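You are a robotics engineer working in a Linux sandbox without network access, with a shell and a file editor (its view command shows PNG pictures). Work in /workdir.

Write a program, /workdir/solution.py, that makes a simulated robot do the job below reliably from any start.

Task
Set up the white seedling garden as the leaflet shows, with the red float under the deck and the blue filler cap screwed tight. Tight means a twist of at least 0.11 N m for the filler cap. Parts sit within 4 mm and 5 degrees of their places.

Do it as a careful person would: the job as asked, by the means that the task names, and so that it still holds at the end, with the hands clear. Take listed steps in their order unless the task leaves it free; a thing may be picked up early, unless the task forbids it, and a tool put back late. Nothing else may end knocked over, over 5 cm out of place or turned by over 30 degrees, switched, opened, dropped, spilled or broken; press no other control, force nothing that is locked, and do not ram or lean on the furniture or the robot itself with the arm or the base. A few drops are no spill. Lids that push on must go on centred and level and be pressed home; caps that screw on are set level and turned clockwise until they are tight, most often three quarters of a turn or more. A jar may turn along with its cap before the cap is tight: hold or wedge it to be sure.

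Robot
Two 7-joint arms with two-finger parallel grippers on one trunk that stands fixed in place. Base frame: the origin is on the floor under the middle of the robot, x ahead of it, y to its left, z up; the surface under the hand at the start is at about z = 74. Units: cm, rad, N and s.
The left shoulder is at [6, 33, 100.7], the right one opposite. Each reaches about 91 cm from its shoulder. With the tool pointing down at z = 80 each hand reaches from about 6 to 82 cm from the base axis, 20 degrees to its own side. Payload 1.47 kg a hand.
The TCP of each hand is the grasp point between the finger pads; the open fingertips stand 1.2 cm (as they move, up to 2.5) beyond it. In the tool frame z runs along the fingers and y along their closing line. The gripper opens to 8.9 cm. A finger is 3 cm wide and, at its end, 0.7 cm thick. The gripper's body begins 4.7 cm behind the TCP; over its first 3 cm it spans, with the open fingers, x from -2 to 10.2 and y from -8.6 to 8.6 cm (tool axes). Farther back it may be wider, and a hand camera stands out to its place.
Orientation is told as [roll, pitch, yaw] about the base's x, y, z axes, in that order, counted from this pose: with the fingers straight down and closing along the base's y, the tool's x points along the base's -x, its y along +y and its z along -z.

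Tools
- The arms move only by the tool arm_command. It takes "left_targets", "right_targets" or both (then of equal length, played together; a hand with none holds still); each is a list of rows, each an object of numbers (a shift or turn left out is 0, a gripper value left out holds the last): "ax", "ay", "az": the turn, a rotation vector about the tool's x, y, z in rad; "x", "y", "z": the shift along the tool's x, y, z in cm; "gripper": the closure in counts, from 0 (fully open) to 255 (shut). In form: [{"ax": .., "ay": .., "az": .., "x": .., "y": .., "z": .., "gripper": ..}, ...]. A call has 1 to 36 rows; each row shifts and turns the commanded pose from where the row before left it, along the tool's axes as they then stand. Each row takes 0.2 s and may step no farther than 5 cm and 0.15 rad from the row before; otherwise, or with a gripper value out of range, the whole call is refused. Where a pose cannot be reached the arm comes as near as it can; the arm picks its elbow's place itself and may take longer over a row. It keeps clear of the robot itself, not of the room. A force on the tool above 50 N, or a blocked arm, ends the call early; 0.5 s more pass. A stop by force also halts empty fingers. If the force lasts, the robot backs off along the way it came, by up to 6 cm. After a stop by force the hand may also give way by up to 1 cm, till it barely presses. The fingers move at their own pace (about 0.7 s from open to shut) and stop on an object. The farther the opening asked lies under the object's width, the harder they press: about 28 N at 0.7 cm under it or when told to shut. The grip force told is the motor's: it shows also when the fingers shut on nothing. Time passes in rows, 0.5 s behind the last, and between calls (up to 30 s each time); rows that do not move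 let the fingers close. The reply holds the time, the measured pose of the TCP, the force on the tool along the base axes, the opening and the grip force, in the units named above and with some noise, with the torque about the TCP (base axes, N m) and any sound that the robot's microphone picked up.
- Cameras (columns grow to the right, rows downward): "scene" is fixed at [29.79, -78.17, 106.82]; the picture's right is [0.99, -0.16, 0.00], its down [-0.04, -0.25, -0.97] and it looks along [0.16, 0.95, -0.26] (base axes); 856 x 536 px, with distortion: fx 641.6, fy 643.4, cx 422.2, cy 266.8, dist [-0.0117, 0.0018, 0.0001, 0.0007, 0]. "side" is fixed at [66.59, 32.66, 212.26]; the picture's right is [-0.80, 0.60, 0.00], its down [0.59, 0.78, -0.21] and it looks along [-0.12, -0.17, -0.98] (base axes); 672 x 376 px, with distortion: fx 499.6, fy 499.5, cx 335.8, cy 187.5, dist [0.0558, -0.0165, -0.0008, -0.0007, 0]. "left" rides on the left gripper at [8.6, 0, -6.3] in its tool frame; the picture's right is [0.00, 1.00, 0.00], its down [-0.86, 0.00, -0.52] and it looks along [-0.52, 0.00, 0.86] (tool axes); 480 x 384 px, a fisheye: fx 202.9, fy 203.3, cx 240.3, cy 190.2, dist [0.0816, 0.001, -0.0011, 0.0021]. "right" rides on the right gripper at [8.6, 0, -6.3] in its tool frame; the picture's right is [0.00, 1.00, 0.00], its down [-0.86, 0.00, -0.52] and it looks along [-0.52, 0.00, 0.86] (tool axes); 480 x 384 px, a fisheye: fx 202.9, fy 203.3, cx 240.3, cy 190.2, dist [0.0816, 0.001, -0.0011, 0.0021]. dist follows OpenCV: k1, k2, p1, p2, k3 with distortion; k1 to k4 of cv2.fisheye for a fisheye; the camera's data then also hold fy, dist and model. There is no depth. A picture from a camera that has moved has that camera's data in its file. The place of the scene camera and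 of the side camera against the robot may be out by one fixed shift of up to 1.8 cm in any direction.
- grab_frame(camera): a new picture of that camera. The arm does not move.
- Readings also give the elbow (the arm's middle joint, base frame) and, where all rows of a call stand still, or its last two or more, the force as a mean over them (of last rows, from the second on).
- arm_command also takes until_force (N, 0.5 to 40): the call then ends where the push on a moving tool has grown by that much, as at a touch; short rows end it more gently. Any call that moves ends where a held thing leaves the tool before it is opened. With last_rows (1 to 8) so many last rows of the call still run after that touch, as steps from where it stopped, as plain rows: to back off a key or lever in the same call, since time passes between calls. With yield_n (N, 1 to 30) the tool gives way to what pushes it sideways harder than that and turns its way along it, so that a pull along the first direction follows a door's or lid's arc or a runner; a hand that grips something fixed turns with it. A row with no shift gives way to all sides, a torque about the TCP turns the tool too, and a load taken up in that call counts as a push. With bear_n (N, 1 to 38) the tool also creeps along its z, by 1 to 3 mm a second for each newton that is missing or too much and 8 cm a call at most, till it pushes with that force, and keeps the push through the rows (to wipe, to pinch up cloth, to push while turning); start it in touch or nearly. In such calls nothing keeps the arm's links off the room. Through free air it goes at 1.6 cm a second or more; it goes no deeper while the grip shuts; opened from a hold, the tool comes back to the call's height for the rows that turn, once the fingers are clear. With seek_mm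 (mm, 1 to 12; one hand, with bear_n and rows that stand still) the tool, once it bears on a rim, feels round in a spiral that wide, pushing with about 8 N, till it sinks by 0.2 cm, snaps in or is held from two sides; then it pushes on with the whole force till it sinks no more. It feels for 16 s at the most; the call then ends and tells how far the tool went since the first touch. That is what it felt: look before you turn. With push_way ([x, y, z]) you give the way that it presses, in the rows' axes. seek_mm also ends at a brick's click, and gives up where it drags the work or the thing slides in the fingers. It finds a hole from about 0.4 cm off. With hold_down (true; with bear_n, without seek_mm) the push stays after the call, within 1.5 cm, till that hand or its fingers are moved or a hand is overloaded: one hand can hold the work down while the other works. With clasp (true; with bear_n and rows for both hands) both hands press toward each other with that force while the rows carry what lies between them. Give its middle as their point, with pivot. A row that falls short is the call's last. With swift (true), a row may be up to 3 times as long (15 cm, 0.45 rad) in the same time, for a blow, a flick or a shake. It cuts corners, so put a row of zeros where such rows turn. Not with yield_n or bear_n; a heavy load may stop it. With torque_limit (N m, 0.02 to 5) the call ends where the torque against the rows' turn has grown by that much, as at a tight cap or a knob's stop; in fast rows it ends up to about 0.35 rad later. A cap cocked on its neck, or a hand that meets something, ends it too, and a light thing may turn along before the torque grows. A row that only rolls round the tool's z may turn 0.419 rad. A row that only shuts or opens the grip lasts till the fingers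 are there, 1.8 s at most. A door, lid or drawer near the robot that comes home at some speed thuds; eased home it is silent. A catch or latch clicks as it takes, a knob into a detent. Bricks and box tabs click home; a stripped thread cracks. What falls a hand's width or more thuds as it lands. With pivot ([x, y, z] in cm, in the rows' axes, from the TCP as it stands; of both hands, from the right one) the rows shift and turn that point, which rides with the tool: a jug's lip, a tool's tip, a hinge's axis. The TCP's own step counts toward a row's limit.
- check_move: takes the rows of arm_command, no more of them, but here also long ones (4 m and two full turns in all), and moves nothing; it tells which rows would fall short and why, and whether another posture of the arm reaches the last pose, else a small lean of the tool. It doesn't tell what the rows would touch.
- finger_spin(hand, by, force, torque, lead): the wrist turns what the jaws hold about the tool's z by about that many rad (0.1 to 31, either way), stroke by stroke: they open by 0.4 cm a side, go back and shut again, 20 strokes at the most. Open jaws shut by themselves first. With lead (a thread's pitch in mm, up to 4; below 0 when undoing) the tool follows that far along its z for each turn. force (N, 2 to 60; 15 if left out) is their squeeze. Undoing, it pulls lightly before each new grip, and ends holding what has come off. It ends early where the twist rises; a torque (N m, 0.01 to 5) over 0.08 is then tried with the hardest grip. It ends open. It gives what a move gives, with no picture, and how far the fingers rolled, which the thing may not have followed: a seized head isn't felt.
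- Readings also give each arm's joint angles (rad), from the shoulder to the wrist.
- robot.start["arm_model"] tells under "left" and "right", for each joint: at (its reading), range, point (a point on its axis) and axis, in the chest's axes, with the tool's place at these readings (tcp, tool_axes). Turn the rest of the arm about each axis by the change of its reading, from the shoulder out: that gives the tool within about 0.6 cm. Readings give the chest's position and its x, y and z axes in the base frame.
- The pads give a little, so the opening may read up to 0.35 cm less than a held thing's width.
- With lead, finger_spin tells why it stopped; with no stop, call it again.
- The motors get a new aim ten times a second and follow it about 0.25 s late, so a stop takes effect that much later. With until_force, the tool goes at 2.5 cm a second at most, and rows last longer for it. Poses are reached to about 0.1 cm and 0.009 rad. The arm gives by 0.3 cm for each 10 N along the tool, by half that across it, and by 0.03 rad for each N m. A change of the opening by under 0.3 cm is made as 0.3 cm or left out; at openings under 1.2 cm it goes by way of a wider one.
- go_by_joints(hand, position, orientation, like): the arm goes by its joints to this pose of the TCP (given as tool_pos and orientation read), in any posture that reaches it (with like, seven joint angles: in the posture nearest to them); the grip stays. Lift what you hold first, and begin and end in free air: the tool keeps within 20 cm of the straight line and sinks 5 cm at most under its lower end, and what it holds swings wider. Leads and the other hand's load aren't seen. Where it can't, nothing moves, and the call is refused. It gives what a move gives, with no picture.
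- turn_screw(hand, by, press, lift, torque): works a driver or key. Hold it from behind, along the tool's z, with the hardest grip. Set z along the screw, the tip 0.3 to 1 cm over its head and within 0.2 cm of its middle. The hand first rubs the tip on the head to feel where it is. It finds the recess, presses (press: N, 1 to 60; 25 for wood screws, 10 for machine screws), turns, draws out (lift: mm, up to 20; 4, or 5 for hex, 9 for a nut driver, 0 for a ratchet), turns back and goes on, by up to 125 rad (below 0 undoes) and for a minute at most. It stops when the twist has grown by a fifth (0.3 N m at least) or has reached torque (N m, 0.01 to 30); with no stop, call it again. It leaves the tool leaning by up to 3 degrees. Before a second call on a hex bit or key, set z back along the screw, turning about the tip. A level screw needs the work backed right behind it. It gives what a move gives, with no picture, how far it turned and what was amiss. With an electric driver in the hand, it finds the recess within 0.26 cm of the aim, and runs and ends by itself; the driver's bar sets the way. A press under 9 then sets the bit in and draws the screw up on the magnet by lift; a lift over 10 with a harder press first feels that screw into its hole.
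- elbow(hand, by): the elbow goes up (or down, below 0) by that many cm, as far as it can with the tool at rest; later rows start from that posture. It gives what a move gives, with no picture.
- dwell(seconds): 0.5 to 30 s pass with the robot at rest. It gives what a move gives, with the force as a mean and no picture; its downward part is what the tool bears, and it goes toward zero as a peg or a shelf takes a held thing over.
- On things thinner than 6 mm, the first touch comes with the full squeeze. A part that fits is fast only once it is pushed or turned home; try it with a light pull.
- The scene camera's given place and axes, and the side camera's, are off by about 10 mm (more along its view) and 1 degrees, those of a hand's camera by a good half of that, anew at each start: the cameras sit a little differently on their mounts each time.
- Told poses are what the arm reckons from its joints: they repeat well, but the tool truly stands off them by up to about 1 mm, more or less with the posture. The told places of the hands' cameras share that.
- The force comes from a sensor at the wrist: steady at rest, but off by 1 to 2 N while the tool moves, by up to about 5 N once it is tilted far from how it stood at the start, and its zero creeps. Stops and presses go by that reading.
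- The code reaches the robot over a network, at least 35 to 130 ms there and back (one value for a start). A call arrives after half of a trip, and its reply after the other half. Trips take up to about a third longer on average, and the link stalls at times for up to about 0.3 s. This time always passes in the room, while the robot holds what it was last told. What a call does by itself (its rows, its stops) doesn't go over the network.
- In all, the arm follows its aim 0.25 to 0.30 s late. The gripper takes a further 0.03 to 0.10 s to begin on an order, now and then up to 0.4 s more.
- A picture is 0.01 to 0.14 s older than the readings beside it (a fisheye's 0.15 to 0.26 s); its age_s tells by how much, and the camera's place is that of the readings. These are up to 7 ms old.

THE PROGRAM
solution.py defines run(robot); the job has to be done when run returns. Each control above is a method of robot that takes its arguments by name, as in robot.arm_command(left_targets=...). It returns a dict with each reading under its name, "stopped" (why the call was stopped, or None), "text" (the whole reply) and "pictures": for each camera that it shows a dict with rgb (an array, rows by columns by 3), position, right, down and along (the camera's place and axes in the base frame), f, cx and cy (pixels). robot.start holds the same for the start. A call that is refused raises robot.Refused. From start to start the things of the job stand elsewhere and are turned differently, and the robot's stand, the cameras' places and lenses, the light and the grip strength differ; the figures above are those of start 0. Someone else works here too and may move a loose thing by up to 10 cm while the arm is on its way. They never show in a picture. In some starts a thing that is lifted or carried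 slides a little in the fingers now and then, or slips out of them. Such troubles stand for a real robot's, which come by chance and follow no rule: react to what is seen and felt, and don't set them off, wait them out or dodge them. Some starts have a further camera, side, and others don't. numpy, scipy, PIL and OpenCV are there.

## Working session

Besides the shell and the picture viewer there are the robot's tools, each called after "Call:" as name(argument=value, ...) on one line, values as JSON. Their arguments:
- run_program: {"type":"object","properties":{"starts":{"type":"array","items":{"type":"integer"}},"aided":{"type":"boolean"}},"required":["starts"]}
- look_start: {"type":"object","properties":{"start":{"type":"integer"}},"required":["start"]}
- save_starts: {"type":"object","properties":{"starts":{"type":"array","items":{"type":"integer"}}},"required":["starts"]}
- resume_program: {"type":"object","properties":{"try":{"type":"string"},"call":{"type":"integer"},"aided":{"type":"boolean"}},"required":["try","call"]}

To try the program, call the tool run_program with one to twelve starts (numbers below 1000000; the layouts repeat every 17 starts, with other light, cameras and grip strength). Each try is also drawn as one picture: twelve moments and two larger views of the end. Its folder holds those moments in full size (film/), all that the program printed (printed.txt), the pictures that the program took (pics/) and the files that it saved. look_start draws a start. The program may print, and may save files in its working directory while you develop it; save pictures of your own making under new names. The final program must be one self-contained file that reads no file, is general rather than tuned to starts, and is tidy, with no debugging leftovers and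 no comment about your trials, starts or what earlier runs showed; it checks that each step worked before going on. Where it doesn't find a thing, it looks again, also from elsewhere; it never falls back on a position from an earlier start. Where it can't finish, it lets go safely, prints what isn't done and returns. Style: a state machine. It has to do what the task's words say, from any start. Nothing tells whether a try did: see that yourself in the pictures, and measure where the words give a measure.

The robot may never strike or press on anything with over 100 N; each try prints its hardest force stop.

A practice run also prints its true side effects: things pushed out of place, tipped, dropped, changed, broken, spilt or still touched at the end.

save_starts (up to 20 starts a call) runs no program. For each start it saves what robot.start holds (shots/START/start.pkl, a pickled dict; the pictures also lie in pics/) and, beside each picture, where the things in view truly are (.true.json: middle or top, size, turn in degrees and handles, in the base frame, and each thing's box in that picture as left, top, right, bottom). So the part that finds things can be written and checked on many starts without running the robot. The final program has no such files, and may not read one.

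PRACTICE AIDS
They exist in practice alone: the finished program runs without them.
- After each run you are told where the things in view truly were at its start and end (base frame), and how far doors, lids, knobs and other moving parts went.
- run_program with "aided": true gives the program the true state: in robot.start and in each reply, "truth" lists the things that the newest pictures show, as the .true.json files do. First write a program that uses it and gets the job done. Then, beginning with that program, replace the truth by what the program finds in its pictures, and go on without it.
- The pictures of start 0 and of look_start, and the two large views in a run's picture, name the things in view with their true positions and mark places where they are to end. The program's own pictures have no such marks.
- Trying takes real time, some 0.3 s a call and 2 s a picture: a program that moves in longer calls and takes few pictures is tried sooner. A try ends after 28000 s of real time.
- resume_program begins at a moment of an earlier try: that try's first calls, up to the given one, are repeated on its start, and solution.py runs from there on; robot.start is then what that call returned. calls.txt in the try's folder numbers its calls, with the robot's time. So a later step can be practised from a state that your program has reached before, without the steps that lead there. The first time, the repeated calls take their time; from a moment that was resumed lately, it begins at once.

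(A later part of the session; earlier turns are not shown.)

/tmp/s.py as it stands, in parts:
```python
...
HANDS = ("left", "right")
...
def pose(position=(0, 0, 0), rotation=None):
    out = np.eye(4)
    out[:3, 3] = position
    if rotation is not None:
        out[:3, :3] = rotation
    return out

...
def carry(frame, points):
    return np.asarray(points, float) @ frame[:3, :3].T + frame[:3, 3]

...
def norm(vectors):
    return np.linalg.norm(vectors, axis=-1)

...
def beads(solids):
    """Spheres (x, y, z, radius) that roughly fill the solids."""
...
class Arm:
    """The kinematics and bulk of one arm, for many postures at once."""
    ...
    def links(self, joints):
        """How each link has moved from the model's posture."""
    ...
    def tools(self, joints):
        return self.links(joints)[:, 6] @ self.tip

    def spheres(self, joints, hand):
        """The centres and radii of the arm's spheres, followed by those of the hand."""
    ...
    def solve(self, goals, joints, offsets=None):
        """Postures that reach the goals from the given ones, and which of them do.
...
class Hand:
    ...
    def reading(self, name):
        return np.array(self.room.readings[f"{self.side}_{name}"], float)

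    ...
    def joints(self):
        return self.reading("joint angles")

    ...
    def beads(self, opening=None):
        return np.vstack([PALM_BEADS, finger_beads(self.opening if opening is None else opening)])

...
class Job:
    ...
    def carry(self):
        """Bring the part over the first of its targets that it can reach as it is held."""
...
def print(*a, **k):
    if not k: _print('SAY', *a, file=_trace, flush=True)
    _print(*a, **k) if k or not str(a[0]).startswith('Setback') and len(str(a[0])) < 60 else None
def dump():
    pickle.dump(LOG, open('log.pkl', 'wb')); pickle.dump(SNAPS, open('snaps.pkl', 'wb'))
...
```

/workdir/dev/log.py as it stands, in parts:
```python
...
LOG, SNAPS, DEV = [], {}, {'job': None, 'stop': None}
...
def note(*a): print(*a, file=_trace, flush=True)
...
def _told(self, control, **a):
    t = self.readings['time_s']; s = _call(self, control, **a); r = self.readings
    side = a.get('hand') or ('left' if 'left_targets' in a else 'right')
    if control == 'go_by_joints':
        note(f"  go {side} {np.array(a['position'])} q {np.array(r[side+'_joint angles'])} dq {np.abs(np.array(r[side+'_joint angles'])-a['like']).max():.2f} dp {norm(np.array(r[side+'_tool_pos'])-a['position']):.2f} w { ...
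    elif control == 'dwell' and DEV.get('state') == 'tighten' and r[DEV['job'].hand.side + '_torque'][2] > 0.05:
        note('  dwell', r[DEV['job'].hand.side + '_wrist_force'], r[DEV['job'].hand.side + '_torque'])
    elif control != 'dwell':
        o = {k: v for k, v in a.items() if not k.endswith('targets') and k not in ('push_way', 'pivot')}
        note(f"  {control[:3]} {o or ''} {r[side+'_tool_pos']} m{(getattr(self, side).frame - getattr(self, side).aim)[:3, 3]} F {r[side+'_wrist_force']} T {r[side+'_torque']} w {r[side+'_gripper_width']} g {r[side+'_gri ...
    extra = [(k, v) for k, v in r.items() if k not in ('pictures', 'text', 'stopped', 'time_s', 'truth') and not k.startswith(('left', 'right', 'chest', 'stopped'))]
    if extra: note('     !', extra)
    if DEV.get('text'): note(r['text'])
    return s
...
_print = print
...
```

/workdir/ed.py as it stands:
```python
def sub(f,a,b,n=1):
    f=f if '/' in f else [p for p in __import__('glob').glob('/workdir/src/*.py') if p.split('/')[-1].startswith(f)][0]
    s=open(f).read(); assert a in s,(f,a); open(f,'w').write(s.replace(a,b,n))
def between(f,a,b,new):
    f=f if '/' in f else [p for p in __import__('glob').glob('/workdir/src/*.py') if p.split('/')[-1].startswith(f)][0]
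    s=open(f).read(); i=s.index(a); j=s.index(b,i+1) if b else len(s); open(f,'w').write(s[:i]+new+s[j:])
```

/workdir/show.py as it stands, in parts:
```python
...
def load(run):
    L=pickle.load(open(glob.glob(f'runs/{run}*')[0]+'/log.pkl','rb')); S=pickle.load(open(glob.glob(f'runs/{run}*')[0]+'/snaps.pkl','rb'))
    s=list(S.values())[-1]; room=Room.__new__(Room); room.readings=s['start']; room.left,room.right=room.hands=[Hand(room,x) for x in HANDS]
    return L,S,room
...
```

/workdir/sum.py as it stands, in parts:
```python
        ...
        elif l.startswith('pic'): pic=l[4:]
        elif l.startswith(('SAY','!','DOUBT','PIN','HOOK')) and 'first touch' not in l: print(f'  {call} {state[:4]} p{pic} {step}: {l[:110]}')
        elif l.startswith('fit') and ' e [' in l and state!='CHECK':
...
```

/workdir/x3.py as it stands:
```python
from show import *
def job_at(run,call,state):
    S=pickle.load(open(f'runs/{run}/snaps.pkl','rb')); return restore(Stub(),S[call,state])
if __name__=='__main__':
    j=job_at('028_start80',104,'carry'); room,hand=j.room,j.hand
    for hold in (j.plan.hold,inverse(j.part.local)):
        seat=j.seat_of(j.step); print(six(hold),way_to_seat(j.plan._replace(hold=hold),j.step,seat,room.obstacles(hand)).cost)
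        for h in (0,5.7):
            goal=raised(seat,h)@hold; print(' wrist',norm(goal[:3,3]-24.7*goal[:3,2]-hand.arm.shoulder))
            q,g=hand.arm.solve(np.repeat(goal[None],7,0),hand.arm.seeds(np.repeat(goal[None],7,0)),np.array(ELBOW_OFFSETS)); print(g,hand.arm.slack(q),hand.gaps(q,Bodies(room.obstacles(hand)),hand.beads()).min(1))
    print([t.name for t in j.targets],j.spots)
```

View /workdir/v/a.png

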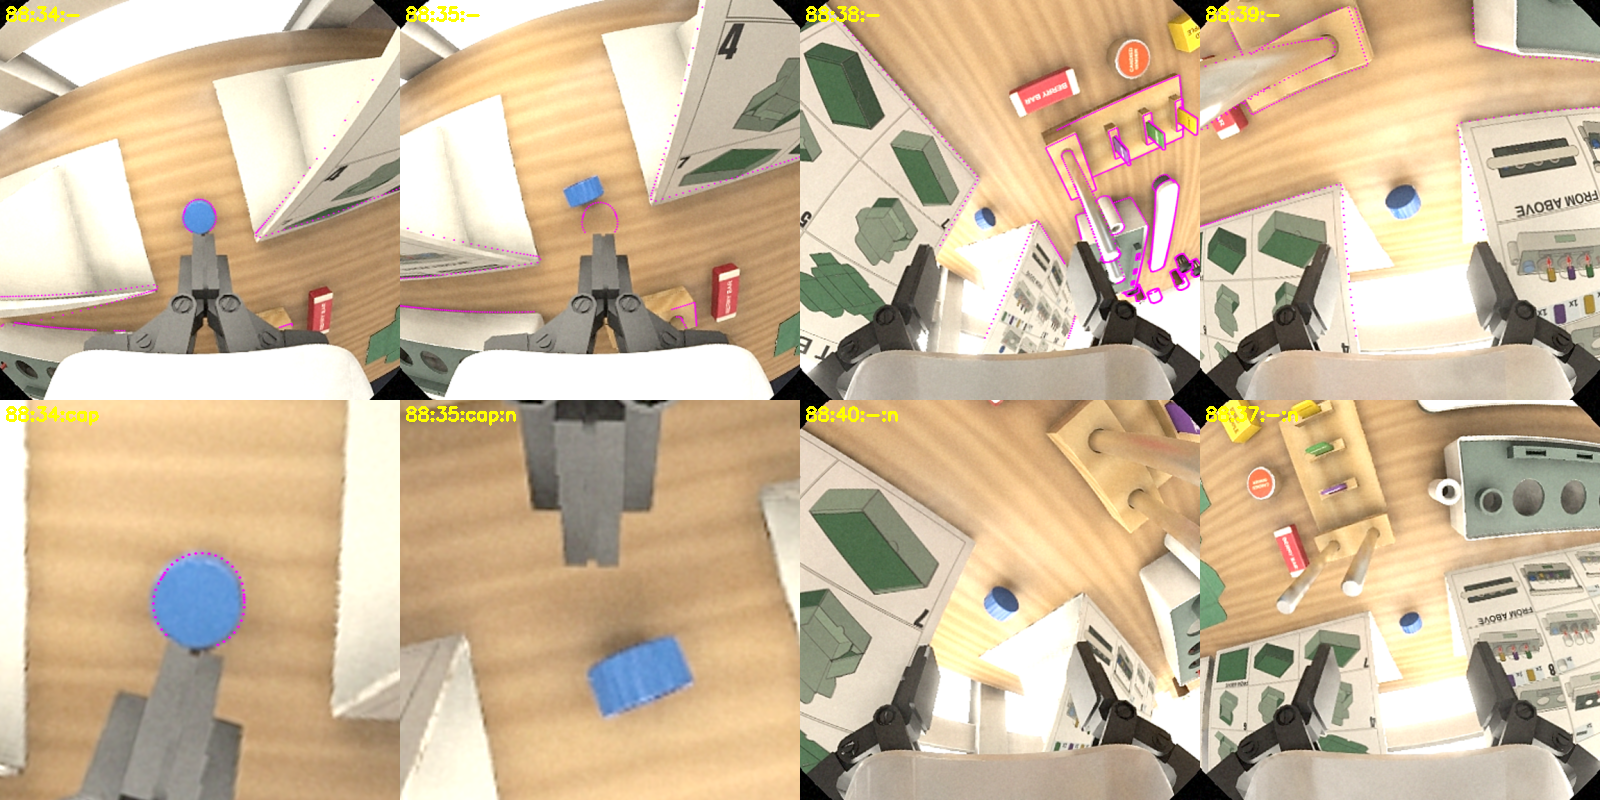

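```bash
cd /workdir && ./sum.py 028 79 81 82 83 84 85 89 | cut -c1-150
```

```text
== 028_start79
  270 AIM p51 net cup middle left tilt 0.00: SAY Setback: the net cup seems to have slid in the fingers
  273 EXAMINE net cup middle left tilt 0.00
  314 AIM p61 net cup float left tilt 0.00: SAY Setback: the net cup seems to have slid in the fingers
  317 EXAMINE net cup float left tilt 0.00
  374 AIM p76 plug cap left tilt 0.15: SAY Setback: the plug seems to have slid in the fingers
  380 EXAMINE plug cap left tilt 0.15
  448 AIM p92 plug float left tilt 0.00: SAY Setback: the plug seems to have slid in the fingers
  451 EXAMINE plug float left tilt 0.00
  806 FINI p165 lamp bar left tilt 0.15: SAY The garden is set up.
== 028_start81
  342 GRAS p63 plug cap left tilt 0.38: SAY Setback: the plug isn't where it was
  347 SEAR p68 plug cap left tilt 0.38: PIN plug True [43.14 56.64 77.77] lean 0.00 e [0. 0. 0.]
  394 CHEC p74 plug cap left tilt 0.38: DOUBT plug 1
  430 CHEC p82 plug middle left tilt 0.30: DOUBT plug 1
  705 EXAMINE post float right tilt 0.69
  735 AIM p145 post float right tilt 0.69: SAY Setback: the post seems to have slid in the fingers
  738 EXAMINE post float right tilt 0.69
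  759 CHEC p151 post float right tilt 0.69: DOUBT post 1
  post float right tilt 0.69: 4 tries
  853 FINI p172 lamp bar left tilt 0.45: SAY The garden is set up.
== 028_start82
  724 FINI p145 lamp bar right tilt 0.00: SAY The garden is set up.
== 028_start83
  156 TIGH p38 filler cap right tilt 0.00: SAY Setback: the cap doesn't get tight
  348 EXAMINE filler cap right tilt 0.00
  368 EXAMINE filler cap right tilt 0.00
  filler cap right tilt 0.00: 4 tries
  576 GRAS p55 net cup cap left tilt 0.45: SAY Setback: the net cup isn't where it was
  581 SEAR p61 net cup cap left tilt 0.45: PIN net cup True [41.2 31.9 77.08] lean 0.00 e [0.1 -0. 0.]
  629 CHEC p67 net cup cap left tilt 0.45: DOUBT net cup 1
  732 CHEC p89 plug cap left tilt 0.45: DOUBT plug 1
  991 EXAMINE purple marker right tilt 0.00
  purple marker right tilt 0.00: 4 tries
  1170 FINI p179 lamp bar right tilt 0.00: SAY The garden is set up.
== 028_start84
  309 GRAS p42 net cup cap left tilt 0.38: ! [('the left forearm leant on something, up to 110 N', ''), ('hardest press of base, trunk or arm so far',
  309 GRAS p42 net cup cap left tilt 0.38: SAY Setback: the hand met something on its way to the net cup
  311 RECO p42 net cup cap left tilt 0.38: ! [('hardest press of base, trunk or arm so far', '106 N'), ('stops so far', 1)]
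  312 SEAR p42 net cup cap left tilt 0.38: ! [('hardest press of base, trunk or arm so far', '106 N'), ('stops so far', 1)]
  312 SEAR p42 net cup cap left tilt 0.38: ! [('hardest press of base, trunk or arm so far', '106 N'), ('stops so far', 1)]
  312 SEAR p42 net cup cap left tilt 0.38: ! [('hardest press of base, trunk or arm so far', '106 N'), ('stops so far', 1)]
  312 SEAR p43 net cup cap left tilt 0.38: ! [('hardest press of base, trunk or arm so far', '106 N'), ('stops so far', 1)]
  312 SEAR p43 net cup cap left tilt 0.38: ! [('hardest press of base, trunk or arm so far', '106 N'), ('stops so far', 1)]
  312 SEAR p44 net cup cap left tilt 0.38: ! [('hardest press of base, trunk or arm so far', '106 N'), ('stops so far', 1)]
  312 SEAR p44 net cup cap left tilt 0.38: ! [('hardest press of base, trunk or arm so far', '106 N'), ('stops so far', 1)]
  312 SEAR p45 net cup cap left tilt 0.38: ! [('hardest press of base, trunk or arm so far', '106 N'), ('stops so far', 1)]
  312 SEAR p45 net cup cap left tilt 0.38: ! [('hardest press of base, trunk or arm so far', '106 N'), ('stops so far', 1)]
  312 SEAR p45 net cup cap left tilt 0.38: ! [('hardest press of base, trunk or arm so far', '106 N'), ('stops so far', 1)]
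  312 SEAR p46 net cup cap left tilt 0.38: ! [('hardest press of base, trunk or arm so far', '106 N'), ('stops so far', 1)]
  312 SEAR p46 net cup cap left tilt 0.38: ! [('hardest press of base, trunk or arm so far', '106 N'), ('stops so far', 1)]
  312 SEAR p47 net cup cap left tilt 0.38: ! [('hardest press of base, trunk or arm so far', '106 N'), ('stops so far', 1)]
  312 SEAR p47 net cup cap left tilt 0.38: ! [('hardest press of base, trunk or arm so far', '106 N'), ('stops so far', 1)]
  312 SEAR p47 net cup cap left tilt 0.38: ! [('hardest press of base, trunk or arm so far', '106 N'), ('stops so far', 1)]
  312 SEAR p48 net cup cap left tilt 0.38: PIN net cup True [42.7 37.6 77.08] lean 0.00 e [-0.1 -0. 0.]
  333 APPR p48 net cup cap left tilt 0.38: ! [('hardest press of base, trunk or arm so far', '106 N'), ('stops so far', 1)]
  333 APPR p48 net cup cap left tilt 0.38: ! [('hardest press of base, trunk or arm so far', '106 N'), ('stops so far', 1)]
  333 APPR p48 net cup cap left tilt 0.38: ! [('hardest press of base, trunk or arm so far', '106 N'), ('stops so far', 1)]
  337 GRAS p49 net cup cap left tilt 0.38: ! [('hardest press of base, trunk or arm so far', '106 N'), ('stops so far', 1)]
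  337 GRAS p49 net cup cap left tilt 0.38: ! [('hardest press of base, trunk or arm so far', '106 N'), ('stops so far', 1)]
  337 GRAS p49 net cup cap left tilt 0.38: ! [('hardest press of base, trunk or arm so far', '106 N'), ('stops so far', 1)]
  337 GRAS p50 net cup cap left tilt 0.38: ! [('hardest press of base, trunk or arm so far', '106 N'), ('stops so far', 1)]
  337 GRAS p50 net cup cap left tilt 0.38: ! [('hardest press of base, trunk or arm so far', '106 N'), ('stops so far', 1)]
  337 GRAS p51 net cup cap left tilt 0.38: ! [('hardest press of base, trunk or arm so far', '106 N'), ('stops so far', 1)]
  337 GRAS p51 net cup cap left tilt 0.38: ! [('hardest press of base, trunk or arm so far', '106 N'), ('stops so far', 1)]
  337 GRAS p51 net cup cap left tilt 0.38: ! [('hardest press of base, trunk or arm so far', '106 N'), ('stops so far', 1)]
  347 CARR p51 net cup cap left tilt 0.38: ! [('hardest press of base, trunk or arm so far', '106 N'), ('stops so far', 1)]
  347 CARR p51 net cup cap left tilt 0.38: ! [('hardest press of base, trunk or arm so far', '106 N'), ('stops so far', 1)]
  347 CARR p51 net cup cap left tilt 0.38: ! [('hardest press of base, trunk or arm so far', '106 N'), ('stops so far', 1)]
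  347 CARR p51 net cup cap left tilt 0.38: ! [('hardest press of base, trunk or arm so far', '106 N'), ('stops so far', 1)]
  347 CARR p51 net cup cap left tilt 0.38: ! [('hardest press of base, trunk or arm so far', '106 N'), ('stops so far', 1)]
  347 CARR p51 net cup cap left tilt 0.38: ! [('hardest press of base, trunk or arm so far', '106 N'), ('stops so far', 1)]
  347 CARR p51 net cup cap left tilt 0.38: ! [('hardest press of base, trunk or arm so far', '106 N'), ('stops so far', 1)]
  354 AIM p51 net cup cap left tilt 0.38: ! [('hardest press of base, trunk or arm so far', '106 N'), ('stops so far', 1)]
  354 AIM p52 net cup cap left tilt 0.38: ! [('hardest press of base, trunk or arm so far', '106 N'), ('stops so far', 1)]
  354 AIM p52 net cup cap left tilt 0.38: ! [('hardest press of base, trunk or arm so far', '106 N'), ('stops so far', 1)]
  354 AIM p53 net cup cap left tilt 0.38: ! [('hardest press of base, trunk or arm so far', '106 N'), ('stops so far', 1)]
  360 SEAT p53 net cup cap left tilt 0.38: ! [('hardest press of base, trunk or arm so far', '106 N'), ('stops so far', 1)]
  361 RELE p53 net cup cap left tilt 0.38: ! [('hardest press of base, trunk or arm so far', '106 N'), ('stops so far', 1)]
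  361 RELE p53 net cup cap left tilt 0.38: ! [('hardest press of base, trunk or arm so far', '106 N'), ('stops so far', 1)]
  363 CHEC p53 net cup cap left tilt 0.38: ! [('hardest press of base, trunk or arm so far', '106 N'), ('stops so far', 1)]
  365 APPR p54 net cup middle left tilt 0.15: ! [('hardest press of base, trunk or arm so far', '106 N'), ('stops so far', 1)]
  365 APPR p54 net cup middle left tilt 0.15: ! [('hardest press of base, trunk or arm so far', '106 N'), ('stops so far', 1)]
  365 APPR p54 net cup middle left tilt 0.15: ! [('hardest press of base, trunk or arm so far', '106 N'), ('stops so far', 1)]
  369 GRAS p55 net cup middle left tilt 0.15: ! [('hardest press of base, trunk or arm so far', '106 N'), ('stops so far', 1)]
  369 GRAS p55 net cup middle left tilt 0.15: ! [('hardest press of base, trunk or arm so far', '106 N'), ('stops so far', 1)]
  369 GRAS p55 net cup middle left tilt 0.15: ! [('hardest press of base, trunk or arm so far', '106 N'), ('stops so far', 1)]
  369 GRAS p56 net cup middle left tilt 0.15: ! [('hardest press of base, trunk or arm so far', '106 N'), ('stops so far', 1)]
  369 GRAS p56 net cup middle left tilt 0.15: ! [('hardest press of base, trunk or arm so far', '106 N'), ('stops so far', 1)]
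  369 GRAS p57 net cup middle left tilt 0.15: ! [('hardest press of base, trunk or arm so far', '106 N'), ('stops so far', 1)]
  369 GRAS p57 net cup middle left tilt 0.15: ! [('hardest press of base, trunk or arm so far', '106 N'), ('stops so far', 1)]
  369 GRAS p57 net cup middle left tilt 0.15: ! [('hardest press of base, trunk or arm so far', '106 N'), ('stops so far', 1)]
  379 CARR p57 net cup middle left tilt 0.15: ! [('hardest press of base, trunk or arm so far', '106 N'), ('stops so far', 1)]
  379 CARR p57 net cup middle left tilt 0.15: ! [('hardest press of base, trunk or arm so far', '106 N'), ('stops so far', 1)]
  379 CARR p57 net cup middle left tilt 0.15: ! [('hardest press of base, trunk or arm so far', '106 N'), ('stops so far', 1)]
  379 CARR p57 net cup middle left tilt 0.15: ! [('hardest press of base, trunk or arm so far', '106 N'), ('stops so far', 1)]
  379 CARR p57 net cup middle left tilt 0.15: ! [('hardest press of base, trunk or arm so far', '106 N'), ('stops so far', 1)]
  384 AIM p57 net cup middle left tilt 0.15: ! [('hardest press of base, trunk or arm so far', '106 N'), ('stops so far', 1)]
  384 AIM p58 net cup middle left tilt 0.15: ! [('hardest press of base, trunk or arm so far', '106 N'), ('stops so far', 1)]
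  384 AIM p58 net cup middle left tilt 0.15: ! [('hardest press of base, trunk or arm so far', '106 N'), ('stops so far', 1)]
  384 AIM p59 net cup middle left tilt 0.15: ! [('hardest press of base, trunk or arm so far', '106 N'), ('stops so far', 1)]
  390 SEAT p59 net cup middle left tilt 0.15: ! [('hardest press of base, trunk or arm so far', '106 N'), ('stops so far', 1)]
  391 RELE p59 net cup middle left tilt 0.15: ! [('hardest press of base, trunk or arm so far', '106 N'), ('stops so far', 1)]
  391 RELE p59 net cup middle left tilt 0.15: ! [('hardest press of base, trunk or arm so far', '106 N'), ('stops so far', 1)]
  393 CHEC p59 net cup middle left tilt 0.15: ! [('hardest press of base, trunk or arm so far', '106 N'), ('stops so far', 1)]
  395 APPR p60 net cup float left tilt 0.15: ! [('hardest press of base, trunk or arm so far', '106 N'), ('stops so far', 1)]
  395 APPR p60 net cup float left tilt 0.15: ! [('hardest press of base, trunk or arm so far', '106 N'), ('stops so far', 1)]
  395 APPR p60 net cup float left tilt 0.15: ! [('hardest press of base, trunk or arm so far', '106 N'), ('stops so far', 1)]
  399 GRAS p61 net cup float left tilt 0.15: ! [('hardest press of base, trunk or arm so far', '106 N'), ('stops so far', 1)]
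  399 GRAS p61 net cup float left tilt 0.15: ! [('hardest press of base, trunk or arm so far', '106 N'), ('stops so far', 1)]
  399 GRAS p61 net cup float left tilt 0.15: ! [('hardest press of base, trunk or arm so far', '106 N'), ('stops so far', 1)]
  399 GRAS p62 net cup float left tilt 0.15: ! [('hardest press of base, trunk or arm so far', '106 N'), ('stops so far', 1)]
  399 GRAS p62 net cup float left tilt 0.15: ! [('hardest press of base, trunk or arm so far', '106 N'), ('stops so far', 1)]
  399 GRAS p63 net cup float left tilt 0.15: ! [('hardest press of base, trunk or arm so far', '106 N'), ('stops so far', 1)]
  399 GRAS p63 net cup float left tilt 0.15: ! [('hardest press of base, trunk or arm so far', '106 N'), ('stops so far', 1)]
  399 GRAS p63 net cup float left tilt 0.15: ! [('hardest press of base, trunk or arm so far', '106 N'), ('stops so far', 1)]
  409 CARR p63 net cup float left tilt 0.15: ! [('hardest press of base, trunk or arm so far', '106 N'), ('stops so far', 1)]
  409 CARR p63 net cup float left tilt 0.15: ! [('hardest press of base, trunk or arm so far', '106 N'), ('stops so far', 1)]
  409 CARR p63 net cup float left tilt 0.15: ! [('hardest press of base, trunk or arm so far', '106 N'), ('stops so far', 1)]
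  409 CARR p63 net cup float left tilt 0.15: ! [('hardest press of base, trunk or arm so far', '106 N'), ('stops so far', 1)]
  413 AIM p63 net cup float left tilt 0.15: ! [('hardest press of base, trunk or arm so far', '106 N'), ('stops so far', 1)]
  413 AIM p64 net cup float left tilt 0.15: ! [('hardest press of base, trunk or arm so far', '106 N'), ('stops so far', 1)]
  413 AIM p64 net cup float left tilt 0.15: ! [('hardest press of base, trunk or arm so far', '106 N'), ('stops so far', 1)]
  413 AIM p65 net cup float left tilt 0.15: ! [('hardest press of base, trunk or arm so far', '106 N'), ('stops so far', 1)]
  419 SEAT p65 net cup float left tilt 0.15: ! [('hardest press of base, trunk or arm so far', '106 N'), ('stops so far', 1)]
  420 RELE p65 net cup float left tilt 0.15: ! [('hardest press of base, trunk or arm so far', '106 N'), ('stops so far', 1)]
  420 RELE p65 net cup float left tilt 0.15: ! [('hardest press of base, trunk or arm so far', '106 N'), ('stops so far', 1)]
  422 CHEC p65 net cup float left tilt 0.15: ! [('hardest press of base, trunk or arm so far', '106 N'), ('stops so far', 1)]
  422 CHEC p66 net cup float left tilt 0.15: ! [('hardest press of base, trunk or arm so far', '106 N'), ('stops so far', 1)]
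  422 CHEC p66 net cup float left tilt 0.15: ! [('hardest press of base, trunk or arm so far', '106 N'), ('stops so far', 1)]
  422 CHEC p66 net cup float left tilt 0.15: ! [('hardest press of base, trunk or arm so far', '106 N'), ('stops so far', 1)]
  422 CHEC p67 net cup float left tilt 0.15: ! [('hardest press of base, trunk or arm so far', '106 N'), ('stops so far', 1)]
  422 CHEC p67 net cup float left tilt 0.15: ! [('hardest press of base, trunk or arm so far', '106 N'), ('stops so far', 1)]
  431 APPR p68 plug cap left tilt 0.38: ! [('hardest press of base, trunk or arm so far', '106 N'), ('stops so far', 1)]
  431 APPR p68 plug cap left tilt 0.38: ! [('hardest press of base, trunk or arm so far', '106 N'), ('stops so far', 1)]
  431 APPR p68 plug cap left tilt 0.38: ! [('hardest press of base, trunk or arm so far', '106 N'), ('stops so far', 1)]
  435 GRAS p69 plug cap left tilt 0.38: ! [('hardest press of base, trunk or arm so far', '106 N'), ('stops so far', 1)]
  435 GRAS p69 plug cap left tilt 0.38: ! [('hardest press of base, trunk or arm so far', '106 N'), ('stops so far', 1)]
  435 GRAS p69 plug cap left tilt 0.38: ! [('hardest press of base, trunk or arm so far', '106 N'), ('stops so far', 1)]
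  435 GRAS p70 plug cap left tilt 0.38: ! [('hardest press of base, trunk or arm so far', '106 N'), ('stops so far', 1)]
< truncated lines 141-361 >
...k or arm so far', '106 N'), ('stops so far', 1)]
  713 GRAS p126 yellow marker right tilt 0.00: ! [('hardest press of base, trunk or arm so far', '106 N'), ('stops so far', 1)]
  713 GRAS p127 yellow marker right tilt 0.00: ! [('hardest press of base, trunk or arm so far', '106 N'), ('stops so far', 1)]
  713 GRAS p127 yellow marker right tilt 0.00: ! [('hardest press of base, trunk or arm so far', '106 N'), ('stops so far', 1)]
  713 GRAS p127 yellow marker right tilt 0.00: ! [('hardest press of base, trunk or arm so far', '106 N'), ('stops so far', 1)]
  723 CARR p127 yellow marker right tilt 0.00: ! [('hardest press of base, trunk or arm so far', '106 N'), ('stops so far', 1)]
  723 CARR p127 yellow marker right tilt 0.00: ! [('hardest press of base, trunk or arm so far', '106 N'), ('stops so far', 1)]
  723 CARR p127 yellow marker right tilt 0.00: ! [('hardest press of base, trunk or arm so far', '106 N'), ('stops so far', 1)]
  726 AIM p127 yellow marker right tilt 0.00: ! [('hardest press of base, trunk or arm so far', '106 N'), ('stops so far', 1)]
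  726 AIM p128 yellow marker right tilt 0.00: ! [('hardest press of base, trunk or arm so far', '106 N'), ('stops so far', 1)]
  726 AIM p128 yellow marker right tilt 0.00: ! [('hardest press of base, trunk or arm so far', '106 N'), ('stops so far', 1)]
  726 AIM p129 yellow marker right tilt 0.00: ! [('hardest press of base, trunk or arm so far', '106 N'), ('stops so far', 1)]
  732 SEAT p129 yellow marker right tilt 0.00: ! [('hardest press of base, trunk or arm so far', '106 N'), ('stops so far', 1)]
  732 SEAT p129 yellow marker right tilt 0.00: ! [('hardest press of base, trunk or arm so far', '106 N'), ('stops so far', 1)]
  732 SEAT p129 yellow marker right tilt 0.00: ! [('hardest press of base, trunk or arm so far', '106 N'), ('stops so far', 1)]
  735 RELE p129 yellow marker right tilt 0.00: ! [('hardest press of base, trunk or arm so far', '106 N'), ('stops so far', 1)]
  735 RELE p129 yellow marker right tilt 0.00: ! [('hardest press of base, trunk or arm so far', '106 N'), ('stops so far', 1)]
  737 CHEC p129 yellow marker right tilt 0.00: ! [('hardest press of base, trunk or arm so far', '106 N'), ('stops so far', 1)]
  737 CHEC p130 yellow marker right tilt 0.00: ! [('hardest press of base, trunk or arm so far', '106 N'), ('stops so far', 1)]
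  737 CHEC p130 yellow marker right tilt 0.00: ! [('hardest press of base, trunk or arm so far', '106 N'), ('stops so far', 1)]
  737 CHEC p130 yellow marker right tilt 0.00: ! [('hardest press of base, trunk or arm so far', '106 N'), ('stops so far', 1)]
  737 CHEC p131 yellow marker right tilt 0.00: ! [('hardest press of base, trunk or arm so far', '106 N'), ('stops so far', 1)]
  737 CHEC p131 yellow marker right tilt 0.00: ! [('hardest press of base, trunk or arm so far', '106 N'), ('stops so far', 1)]
  746 APPR p132 post float right tilt 0.15: ! [('hardest press of base, trunk or arm so far', '106 N'), ('stops so far', 1)]
  746 APPR p132 post float right tilt 0.15: ! [('hardest press of base, trunk or arm so far', '106 N'), ('stops so far', 1)]
  746 APPR p132 post float right tilt 0.15: ! [('hardest press of base, trunk or arm so far', '106 N'), ('stops so far', 1)]
  750 GRAS p133 post float right tilt 0.15: ! [('hardest press of base, trunk or arm so far', '106 N'), ('stops so far', 1)]
  750 GRAS p133 post float right tilt 0.15: ! [('hardest press of base, trunk or arm so far', '106 N'), ('stops so far', 1)]
  750 GRAS p133 post float right tilt 0.15: ! [('hardest press of base, trunk or arm so far', '106 N'), ('stops so far', 1)]
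  750 GRAS p134 post float right tilt 0.15: ! [('hardest press of base, trunk or arm so far', '106 N'), ('stops so far', 1)]
  750 GRAS p134 post float right tilt 0.15: ! [('hardest press of base, trunk or arm so far', '106 N'), ('stops so far', 1)]
  750 GRAS p135 post float right tilt 0.15: ! [('hardest press of base, trunk or arm so far', '106 N'), ('stops so far', 1)]
  750 GRAS p135 post float right tilt 0.15: ! [('hardest press of base, trunk or arm so far', '106 N'), ('stops so far', 1)]
  750 GRAS p135 post float right tilt 0.15: ! [('hardest press of base, trunk or arm so far', '106 N'), ('stops so far', 1)]
  760 CARR p135 post float right tilt 0.15: ! [('hardest press of base, trunk or arm so far', '106 N'), ('stops so far', 1)]
  760 CARR p135 post float right tilt 0.15: ! [('hardest press of base, trunk or arm so far', '106 N'), ('stops so far', 1)]
  760 CARR p135 post float right tilt 0.15: ! [('hardest press of base, trunk or arm so far', '106 N'), ('stops so far', 1)]
  760 CARR p135 post float right tilt 0.15: ! [('hardest press of base, trunk or arm so far', '106 N'), ('stops so far', 1)]
  760 CARR p135 post float right tilt 0.15: ! [('hardest press of base, trunk or arm so far', '106 N'), ('stops so far', 1)]
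  760 CARR p135 post float right tilt 0.15: ! [('hardest press of base, trunk or arm so far', '106 N'), ('stops so far', 1)]
  760 CARR p135 post float right tilt 0.15: ! [('hardest press of base, trunk or arm so far', '106 N'), ('stops so far', 1)]
  760 CARR p135 post float right tilt 0.15: ! [('hardest press of base, trunk or arm so far', '106 N'), ('stops so far', 1)]
  768 AIM p135 post float right tilt 0.15: ! [('hardest press of base, trunk or arm so far', '106 N'), ('stops so far', 1)]
  768 AIM p136 post float right tilt 0.15: ! [('hardest press of base, trunk or arm so far', '106 N'), ('stops so far', 1)]
  768 AIM p136 post float right tilt 0.15: ! [('hardest press of base, trunk or arm so far', '106 N'), ('stops so far', 1)]
  768 AIM p137 post float right tilt 0.15: ! [('hardest press of base, trunk or arm so far', '106 N'), ('stops so far', 1)]
  774 SEAT p137 post float right tilt 0.15: ! [('hardest press of base, trunk or arm so far', '106 N'), ('stops so far', 1)]
  774 SEAT p137 post float right tilt 0.15: ! [('hardest press of base, trunk or arm so far', '106 N'), ('stops so far', 1)]
  774 SEAT p137 post float right tilt 0.15: ! [('hardest press of base, trunk or arm so far', '106 N'), ('stops so far', 1)]
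  777 RELE p137 post float right tilt 0.15: ! [('hardest press of base, trunk or arm so far', '106 N'), ('stops so far', 1)]
  777 RELE p137 post float right tilt 0.15: ! [('hardest press of base, trunk or arm so far', '106 N'), ('stops so far', 1)]
  779 CHEC p137 post float right tilt 0.15: ! [('hardest press of base, trunk or arm so far', '106 N'), ('stops so far', 1)]
  781 APPR p138 post cap right tilt 0.00: ! [('hardest press of base, trunk or arm so far', '106 N'), ('stops so far', 1)]
  781 APPR p138 post cap right tilt 0.00: ! [('hardest press of base, trunk or arm so far', '106 N'), ('stops so far', 1)]
  781 APPR p138 post cap right tilt 0.00: ! [('hardest press of base, trunk or arm so far', '106 N'), ('stops so far', 1)]
  785 GRAS p139 post cap right tilt 0.00: ! [('hardest press of base, trunk or arm so far', '106 N'), ('stops so far', 1)]
  785 GRAS p139 post cap right tilt 0.00: ! [('hardest press of base, trunk or arm so far', '106 N'), ('stops so far', 1)]
  785 GRAS p139 post cap right tilt 0.00: ! [('hardest press of base, trunk or arm so far', '106 N'), ('stops so far', 1)]
  785 GRAS p140 post cap right tilt 0.00: ! [('hardest press of base, trunk or arm so far', '106 N'), ('stops so far', 1)]
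  785 GRAS p140 post cap right tilt 0.00: ! [('hardest press of base, trunk or arm so far', '106 N'), ('stops so far', 1)]
  785 GRAS p141 post cap right tilt 0.00: ! [('hardest press of base, trunk or arm so far', '106 N'), ('stops so far', 1)]
  785 GRAS p141 post cap right tilt 0.00: ! [('hardest press of base, trunk or arm so far', '106 N'), ('stops so far', 1)]
  785 GRAS p141 post cap right tilt 0.00: ! [('hardest press of base, trunk or arm so far', '106 N'), ('stops so far', 1)]
  795 CARR p141 post cap right tilt 0.00: ! [('hardest press of base, trunk or arm so far', '106 N'), ('stops so far', 1)]
  795 CARR p141 post cap right tilt 0.00: ! [('hardest press of base, trunk or arm so far', '106 N'), ('stops so far', 1)]
  797 AIM p141 post cap right tilt 0.00: ! [('hardest press of base, trunk or arm so far', '106 N'), ('stops so far', 1)]
  797 AIM p142 post cap right tilt 0.00: ! [('hardest press of base, trunk or arm so far', '106 N'), ('stops so far', 1)]
  797 AIM p142 post cap right tilt 0.00: ! [('hardest press of base, trunk or arm so far', '106 N'), ('stops so far', 1)]
  797 AIM p143 post cap right tilt 0.00: ! [('hardest press of base, trunk or arm so far', '106 N'), ('stops so far', 1)]
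  803 SEAT p143 post cap right tilt 0.00: ! [('hardest press of base, trunk or arm so far', '106 N'), ('stops so far', 1)]
  803 SEAT p143 post cap right tilt 0.00: ! [('hardest press of base, trunk or arm so far', '106 N'), ('stops so far', 1)]
  803 SEAT p143 post cap right tilt 0.00: ! [('hardest press of base, trunk or arm so far', '106 N'), ('stops so far', 1)]
  806 RELE p143 post cap right tilt 0.00: ! [('hardest press of base, trunk or arm so far', '106 N'), ('stops so far', 1)]
  806 RELE p143 post cap right tilt 0.00: ! [('hardest press of base, trunk or arm so far', '106 N'), ('stops so far', 1)]
  808 CHEC p143 post cap right tilt 0.00: ! [('hardest press of base, trunk or arm so far', '106 N'), ('stops so far', 1)]
  808 CHEC p144 post cap right tilt 0.00: ! [('hardest press of base, trunk or arm so far', '106 N'), ('stops so far', 1)]
  808 CHEC p144 post cap right tilt 0.00: ! [('hardest press of base, trunk or arm so far', '106 N'), ('stops so far', 1)]
  808 CHEC p144 post cap right tilt 0.00: ! [('hardest press of base, trunk or arm so far', '106 N'), ('stops so far', 1)]
  808 CHEC p145 post cap right tilt 0.00: ! [('hardest press of base, trunk or arm so far', '106 N'), ('stops so far', 1)]
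  808 CHEC p145 post cap right tilt 0.00: ! [('hardest press of base, trunk or arm so far', '106 N'), ('stops so far', 1)]
  817 APPR p146 lamp bar right tilt 0.00: ! [('hardest press of base, trunk or arm so far', '106 N'), ('stops so far', 1)]
  817 APPR p146 lamp bar right tilt 0.00: ! [('hardest press of base, trunk or arm so far', '106 N'), ('stops so far', 1)]
  817 APPR p147 lamp bar right tilt 0.00: ! [('hardest press of base, trunk or arm so far', '106 N'), ('stops so far', 1)]
  817 APPR p147 lamp bar right tilt 0.00: ! [('hardest press of base, trunk or arm so far', '106 N'), ('stops so far', 1)]
  817 APPR p148 lamp bar right tilt 0.00: ! [('hardest press of base, trunk or arm so far', '106 N'), ('stops so far', 1)]
  817 APPR p148 lamp bar right tilt 0.00: ! [('hardest press of base, trunk or arm so far', '106 N'), ('stops so far', 1)]
  817 APPR p148 lamp bar right tilt 0.00: ! [('hardest press of base, trunk or arm so far', '106 N'), ('stops so far', 1)]
  827 GRAS p149 lamp bar right tilt 0.00: ! [('hardest press of base, trunk or arm so far', '106 N'), ('stops so far', 1)]
  827 GRAS p149 lamp bar right tilt 0.00: ! [('hardest press of base, trunk or arm so far', '106 N'), ('stops so far', 1)]
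  827 GRAS p149 lamp bar right tilt 0.00: ! [('hardest press of base, trunk or arm so far', '106 N'), ('stops so far', 1)]
  827 GRAS p150 lamp bar right tilt 0.00: ! [('hardest press of base, trunk or arm so far', '106 N'), ('stops so far', 1)]
  827 GRAS p150 lamp bar right tilt 0.00: ! [('hardest press of base, trunk or arm so far', '106 N'), ('stops so far', 1)]
  827 GRAS p151 lamp bar right tilt 0.00: ! [('hardest press of base, trunk or arm so far', '106 N'), ('stops so far', 1)]
  827 GRAS p151 lamp bar right tilt 0.00: ! [('hardest press of base, trunk or arm so far', '106 N'), ('stops so far', 1)]
  827 GRAS p151 lamp bar right tilt 0.00: ! [('hardest press of base, trunk or arm so far', '106 N'), ('stops so far', 1)]
  837 CARR p151 lamp bar right tilt 0.00: ! [('hardest press of base, trunk or arm so far', '106 N'), ('stops so far', 1)]
  837 CARR p151 lamp bar right tilt 0.00: ! [('hardest press of base, trunk or arm so far', '106 N'), ('stops so far', 1)]
  837 CARR p151 lamp bar right tilt 0.00: ! [('hardest press of base, trunk or arm so far', '106 N'), ('stops so far', 1)]
  840 AIM p151 lamp bar right tilt 0.00: ! [('hardest press of base, trunk or arm so far', '106 N'), ('stops so far', 1)]
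  840 AIM p152 lamp bar right tilt 0.00: ! [('hardest press of base, trunk or arm so far', '106 N'), ('stops so far', 1)]
  840 AIM p152 lamp bar right tilt 0.00: ! [('hardest press of base, trunk or arm so far', '106 N'), ('stops so far', 1)]
  840 AIM p153 lamp bar right tilt 0.00: ! [('hardest press of base, trunk or arm so far', '106 N'), ('stops so far', 1)]
  846 SEAT p153 lamp bar right tilt 0.00: ! [('hardest press of base, trunk or arm so far', '106 N'), ('stops so far', 1)]
  846 SEAT p153 lamp bar right tilt 0.00: ! [('hardest press of base, trunk or arm so far', '106 N'), ('stops so far', 1)]
  846 SEAT p153 lamp bar right tilt 0.00: ! [('hardest press of base, trunk or arm so far', '106 N'), ('stops so far', 1)]
  849 RELE p153 lamp bar right tilt 0.00: ! [('hardest press of base, trunk or arm so far', '106 N'), ('stops so far', 1)]
  849 RELE p153 lamp bar right tilt 0.00: ! [('hardest press of base, trunk or arm so far', '106 N'), ('stops so far', 1)]
  851 CHEC p153 lamp bar right tilt 0.00: ! [('hardest press of base, trunk or arm so far', '106 N'), ('stops so far', 1)]
  851 CHEC p154 lamp bar right tilt 0.00: ! [('hardest press of base, trunk or arm so far', '106 N'), ('stops so far', 1)]
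  851 CHEC p154 lamp bar right tilt 0.00: ! [('hardest press of base, trunk or arm so far', '106 N'), ('stops so far', 1)]
  851 CHEC p154 lamp bar right tilt 0.00: ! [('hardest press of base, trunk or arm so far', '106 N'), ('stops so far', 1)]
  851 CHEC p155 lamp bar right tilt 0.00: ! [('hardest press of base, trunk or arm so far', '106 N'), ('stops so far', 1)]
  851 CHEC p155 lamp bar right tilt 0.00: ! [('hardest press of base, trunk or arm so far', '106 N'), ('stops so far', 1)]
  860 FINI p156 lamp bar right tilt 0.00: ! [('hardest press of base, trunk or arm so far', '106 N'), ('stops so far', 1)]
  860 FINI p156 lamp bar right tilt 0.00: SAY The garden is set up.
== 028_start85
  92 GRAS p27 deck left tilt 0.15: SAY Setback: the hand met something on its way to the deck
  98 SEAR p33 deck left tilt 0.15: PIN deck True [34.55 1.56 74.75] lean 0.00 e [0.1 -0. 0.]
  262 AIM p55 net cup float left tilt 0.00: SAY Setback: the net cup seems to have slid in the fingers
  265 EXAMINE net cup float left tilt 0.00
  304 AIM p65 net cup middle left tilt 0.00: SAY Setback: the net cup seems to have slid in the fingers
  307 EXAMINE net cup middle left tilt 0.00
  781 FINI p163 lamp bar left tilt 0.00: SAY The garden is set up.
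== 028_start89
  298 AIM p57 net cup float left tilt 0.00: SAY Setback: the net cup seems to have slid in the fingers
  301 EXAMINE net cup float left tilt 0.00
  752 FINI p151 lamp bar left tilt 0.00: SAY The garden is set up.
```

```bash
cd /workdir
python3 - <<'E'
from ed import *
sub('/workdir/sum.py',"and 'first touch' not in l:","and 'first touch' not in l and not l.startswith(\"! [('hardest\"):")
sub('/workdir/dev/log.py',"    if extra: note('     !', extra)","    if extra and extra != DEV.get('extra'): note('     !', extra)\n    DEV['extra'] = extra\n    if any('leant' in k for k, _ in extra): _print('LEANT', extra[0][0])")
E
grep -l "leant\|hardest" runs/*/trace.txt; sed -n '/^\[30[0-9]\] APPROACH/,/SEARCH/p' runs/028_start84/trace.txt | sed 's/  */ /g' | cut -c1-260 | head -20; sed -n '306,313p' runs/028_start84/calls.txt | cut -c1-300
```

```text
runs/028_start84/trace.txt
[304] APPROACH t=430 net cup at the cap's end [42.77 37.55] left cost 2.1 tilt 0.38
 go right [ 30. -46. 114.] q [-0.5 -0.65 0. 2.11 0. 1.68 1.64] dq 0.01 dp 0.07 w 7.96 5.4s 
 arm [30.0,27.47,114.03] m[-0. -0.03 0.03] F [-0.6,0.0,0.0] T [-0.01,-0.09,-0.01] w 6.6 g 0.1 el 30.1 1.1s 
 go left [43.03 37.1 88.76] q [-1.24 -0.2 1.28 2.35 -0.15 1.06 2.19] dq 0.02 dp 0.08 w 6.6 2.2s 
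 pic 42
 fit net cup 0.75 52 d [-0.03 0.04 0. 0. 0. -0.08] e [-0.1 -0. 0. ]
[309] GRASP t=439
 arm [43.03,37.13,87.3] m[ 0.02 -0.01 0.04] F [-0.7,0.4,0.5] T [-0.09,-0.11,-0.01] w 6.6 g 0.0 el 28.9 1.0s 
 arm {'until_force': 4.0} [43.26,37.45,84.29] m[0.25 0.31 1.03] F [-0.4,0.1,0.2] T [-0.03,-0.07,-0.01] w 6.6 g 0.0 el 35.82 3.0s stopped in row 2 : the arm was blocked (forearm on something outside); the comm
 ! [('the left forearm leant on something, up to 110 N', ''), ('hardest press of base, trunk or arm so far', '106 N'), ('stops so far', 1)]
SAY Setback: the hand met something on its way to the net cup
[311] RECOVER t=443
 arm {'until_force': 8} [43.28,37.42,92.28] m[ 0.02 -0.03 -0.01] F [-0.2,0.2,0.1] T [-0.05,-0.05,-0.01] w 6.6 g 0.0 el 25.79 3.8s 
 ! [('hardest press of base, trunk or arm so far', '106 N'), ('stops so far', 1)]
[312] CHOOSE t=447
[312] SEARCH t=447
306 436.1 s arm_command
307 438.3 s go_by_joints
308 439.3 s dwell
309 439.4 s grab_frame
310 440.3 s arm_command
311 443.3 s arm_command
312 447.1 s arm_command
313 448.6 s go_by_joints
```

```bash
cd /workdir && cat > x4.py <<'E'
from x3 import *
j=job_at('028_start84',311,'recover'); h=j.room.left; print('after',h.joints,'wall',j.room.wall,h.reading('elbow'))
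c,r=h.arm.spheres(h.joints[None],h.beads()); print((c[0,:14,1]+r[:14]-1.5).round(1))
j=job_at('028_start84',309,'grasp'); h=j.room.left; c,r=h.arm.spheres(h.joints[None],h.beads()); print((c[0,:14,1]+r[:14]-1.5).round(1)); print(h.arm.limits.T)
rows=[]
for d in sorted(glob.glob('runs/02[68]_*')):
    L=pickle.load(open(d+'/log.pkl','rb')); S=pickle.load(open(d+'/snaps.pkl','rb')); s0=list(S.values())[0]['start']; arms={x:Arm(s0,x) for x in HANDS}
    st=None; pics=[]
    for l in open(d+'/trace.txt'):
        if l[0]=='[': st=l.split()[1]; n=0
        elif l.startswith('  pic') and st=='GRASP':
            n+=1
            if n==2: pics.append(int(l.split()[1]))
    for i in pics:
        side=L[i][0]; a=arms[side]; q0,q1=(np.array(L[k][1][side+'_joint angles']) for k in (i-2,i))
        t0,t1=a.tools(np.array([q0,q1])); q=q0[None]
        for s in (.33,.66,1): q,g=a.solve(pose(t0[:3,3]+s*(t1-t0)[:3,3],t1[:3,:3])[None],q)
        el=lambda q:carry(a.links(q[None])[0,3],a.points[3])
        rows.append((d[-2:],side,q0,q1,q[0],norm(el(q1)-el(q[0])),norm(el(q1)-el(q0))))
pickle.dump(rows,open('/tmp/rows.pkl','wb'))
e=np.array([r[5] for r in rows]); print(len(e),np.percentile(e,[50,75,90,95,99]))
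for r in sorted(rows,key=lambda r:-r[5])[:14]: print(r[0],r[1][0],r[2][:6],r[3][:6],r[4][:3],round(r[5],1))
E
python3 x4.py
```

```text
after [-1.16  0.12  1.23  2.37 -0.53  1.02  2.53] wall 49.5 [ 12.59  35.82 129.63]
[35.9 37.  40.  37.8 37.1 48.2 47.  39.5 38.1 41.7 40.9 34.8 32.7 35.1]
[36.4 34.5 34.4 29.3 30.6 39.6 38.6 31.2 32.1 38.5 39.2 32.6 33.  35.2]
[[-3.05 -2.02 -3.05 -0.05 -3.05 -1.66 -3.05]
 [ 3.05  2.06  3.05  3.16  3.05  3.11  3.05]]
259 [0.03 0.09 0.26 0.42 0.64]
85 r [ 0.2   0.1  -0.1   2.15  0.02  0.89] [0.09 0.26 0.01 2.23 0.   0.65] [ 0.19  0.26 -0.09] 0.7
76 r [ 0.08  0.07 -0.11  2.19  0.    0.89] [-0.03  0.24 -0.01  2.27  0.01  0.64] [ 0.07  0.24 -0.1 ] 0.7
83 l [ 0.07  0.08 -0.17  2.22 -0.36  1.16] [-0.03  0.27 -0.09  2.28 -0.41  0.92] [ 0.06  0.27 -0.18] 0.6
85 r [ 1.59 -0.43 -1.41  2.31 -0.52  0.98] [ 1.99 -0.45 -1.89  2.38 -0.66  0.73] [ 2.01 -0.42 -1.9 ] 0.6
86 l [ 0.43  0.18 -0.06  2.11  0.01  0.85] [ 0.37  0.36  0.01  2.16 -0.01  0.62] [ 0.43  0.36 -0.05] 0.6
79 r [ 0.3   0.14 -0.08  2.09  0.02  0.9 ] [ 0.22  0.3  -0.01  2.17  0.01  0.67] [ 0.29  0.31 -0.08] 0.6
73 r [ 0.17  0.08 -0.08  2.17  0.    0.89] [ 0.09  0.25  0.01  2.25 -0.01  0.64] [ 0.17  0.25 -0.08] 0.6
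82 r [ 0.73  0.14  0.04  2.16 -0.14  0.95] [ 0.8   0.32 -0.03  2.22 -0.16  0.71] [0.73 0.32 0.03] 0.6
77 r [-1.68 -0.44  1.49  2.27  0.54  0.99] [-2.02 -0.5   1.91  2.33  0.72  0.77] [-2.03 -0.49  1.92] 0.6
82 r [ 0.21 -0.06 -0.09  2.44 -0.01  0.76] [ 0.1   0.17  0.02  2.5  -0.01  0.47] [ 0.21  0.17 -0.09] 0.6
83 r [ 0.09  0.07 -0.08  2.19  0.01  0.89] [0.01 0.24 0.   2.27 0.   0.64] [ 0.09  0.24 -0.08] 0.5
77 l [ 0.53  0.01 -0.08  2.29  0.    0.85] [0.45 0.2  0.   2.36 0.   0.59] [ 0.53  0.2  -0.08] 0.5
89 l [ 0.01 -0.04 -0.13  2.3  -0.01  0.88] [-0.09  0.14 -0.02  2.39  0.    0.61] [ 0.01  0.14 -0.12] 0.5
74 l [ 0.54  0.21  0.07  2.08 -0.02  0.85] [ 0.58  0.39  0.02  2.13 -0.01  0.62] [0.54 0.39 0.06] 0.4
```

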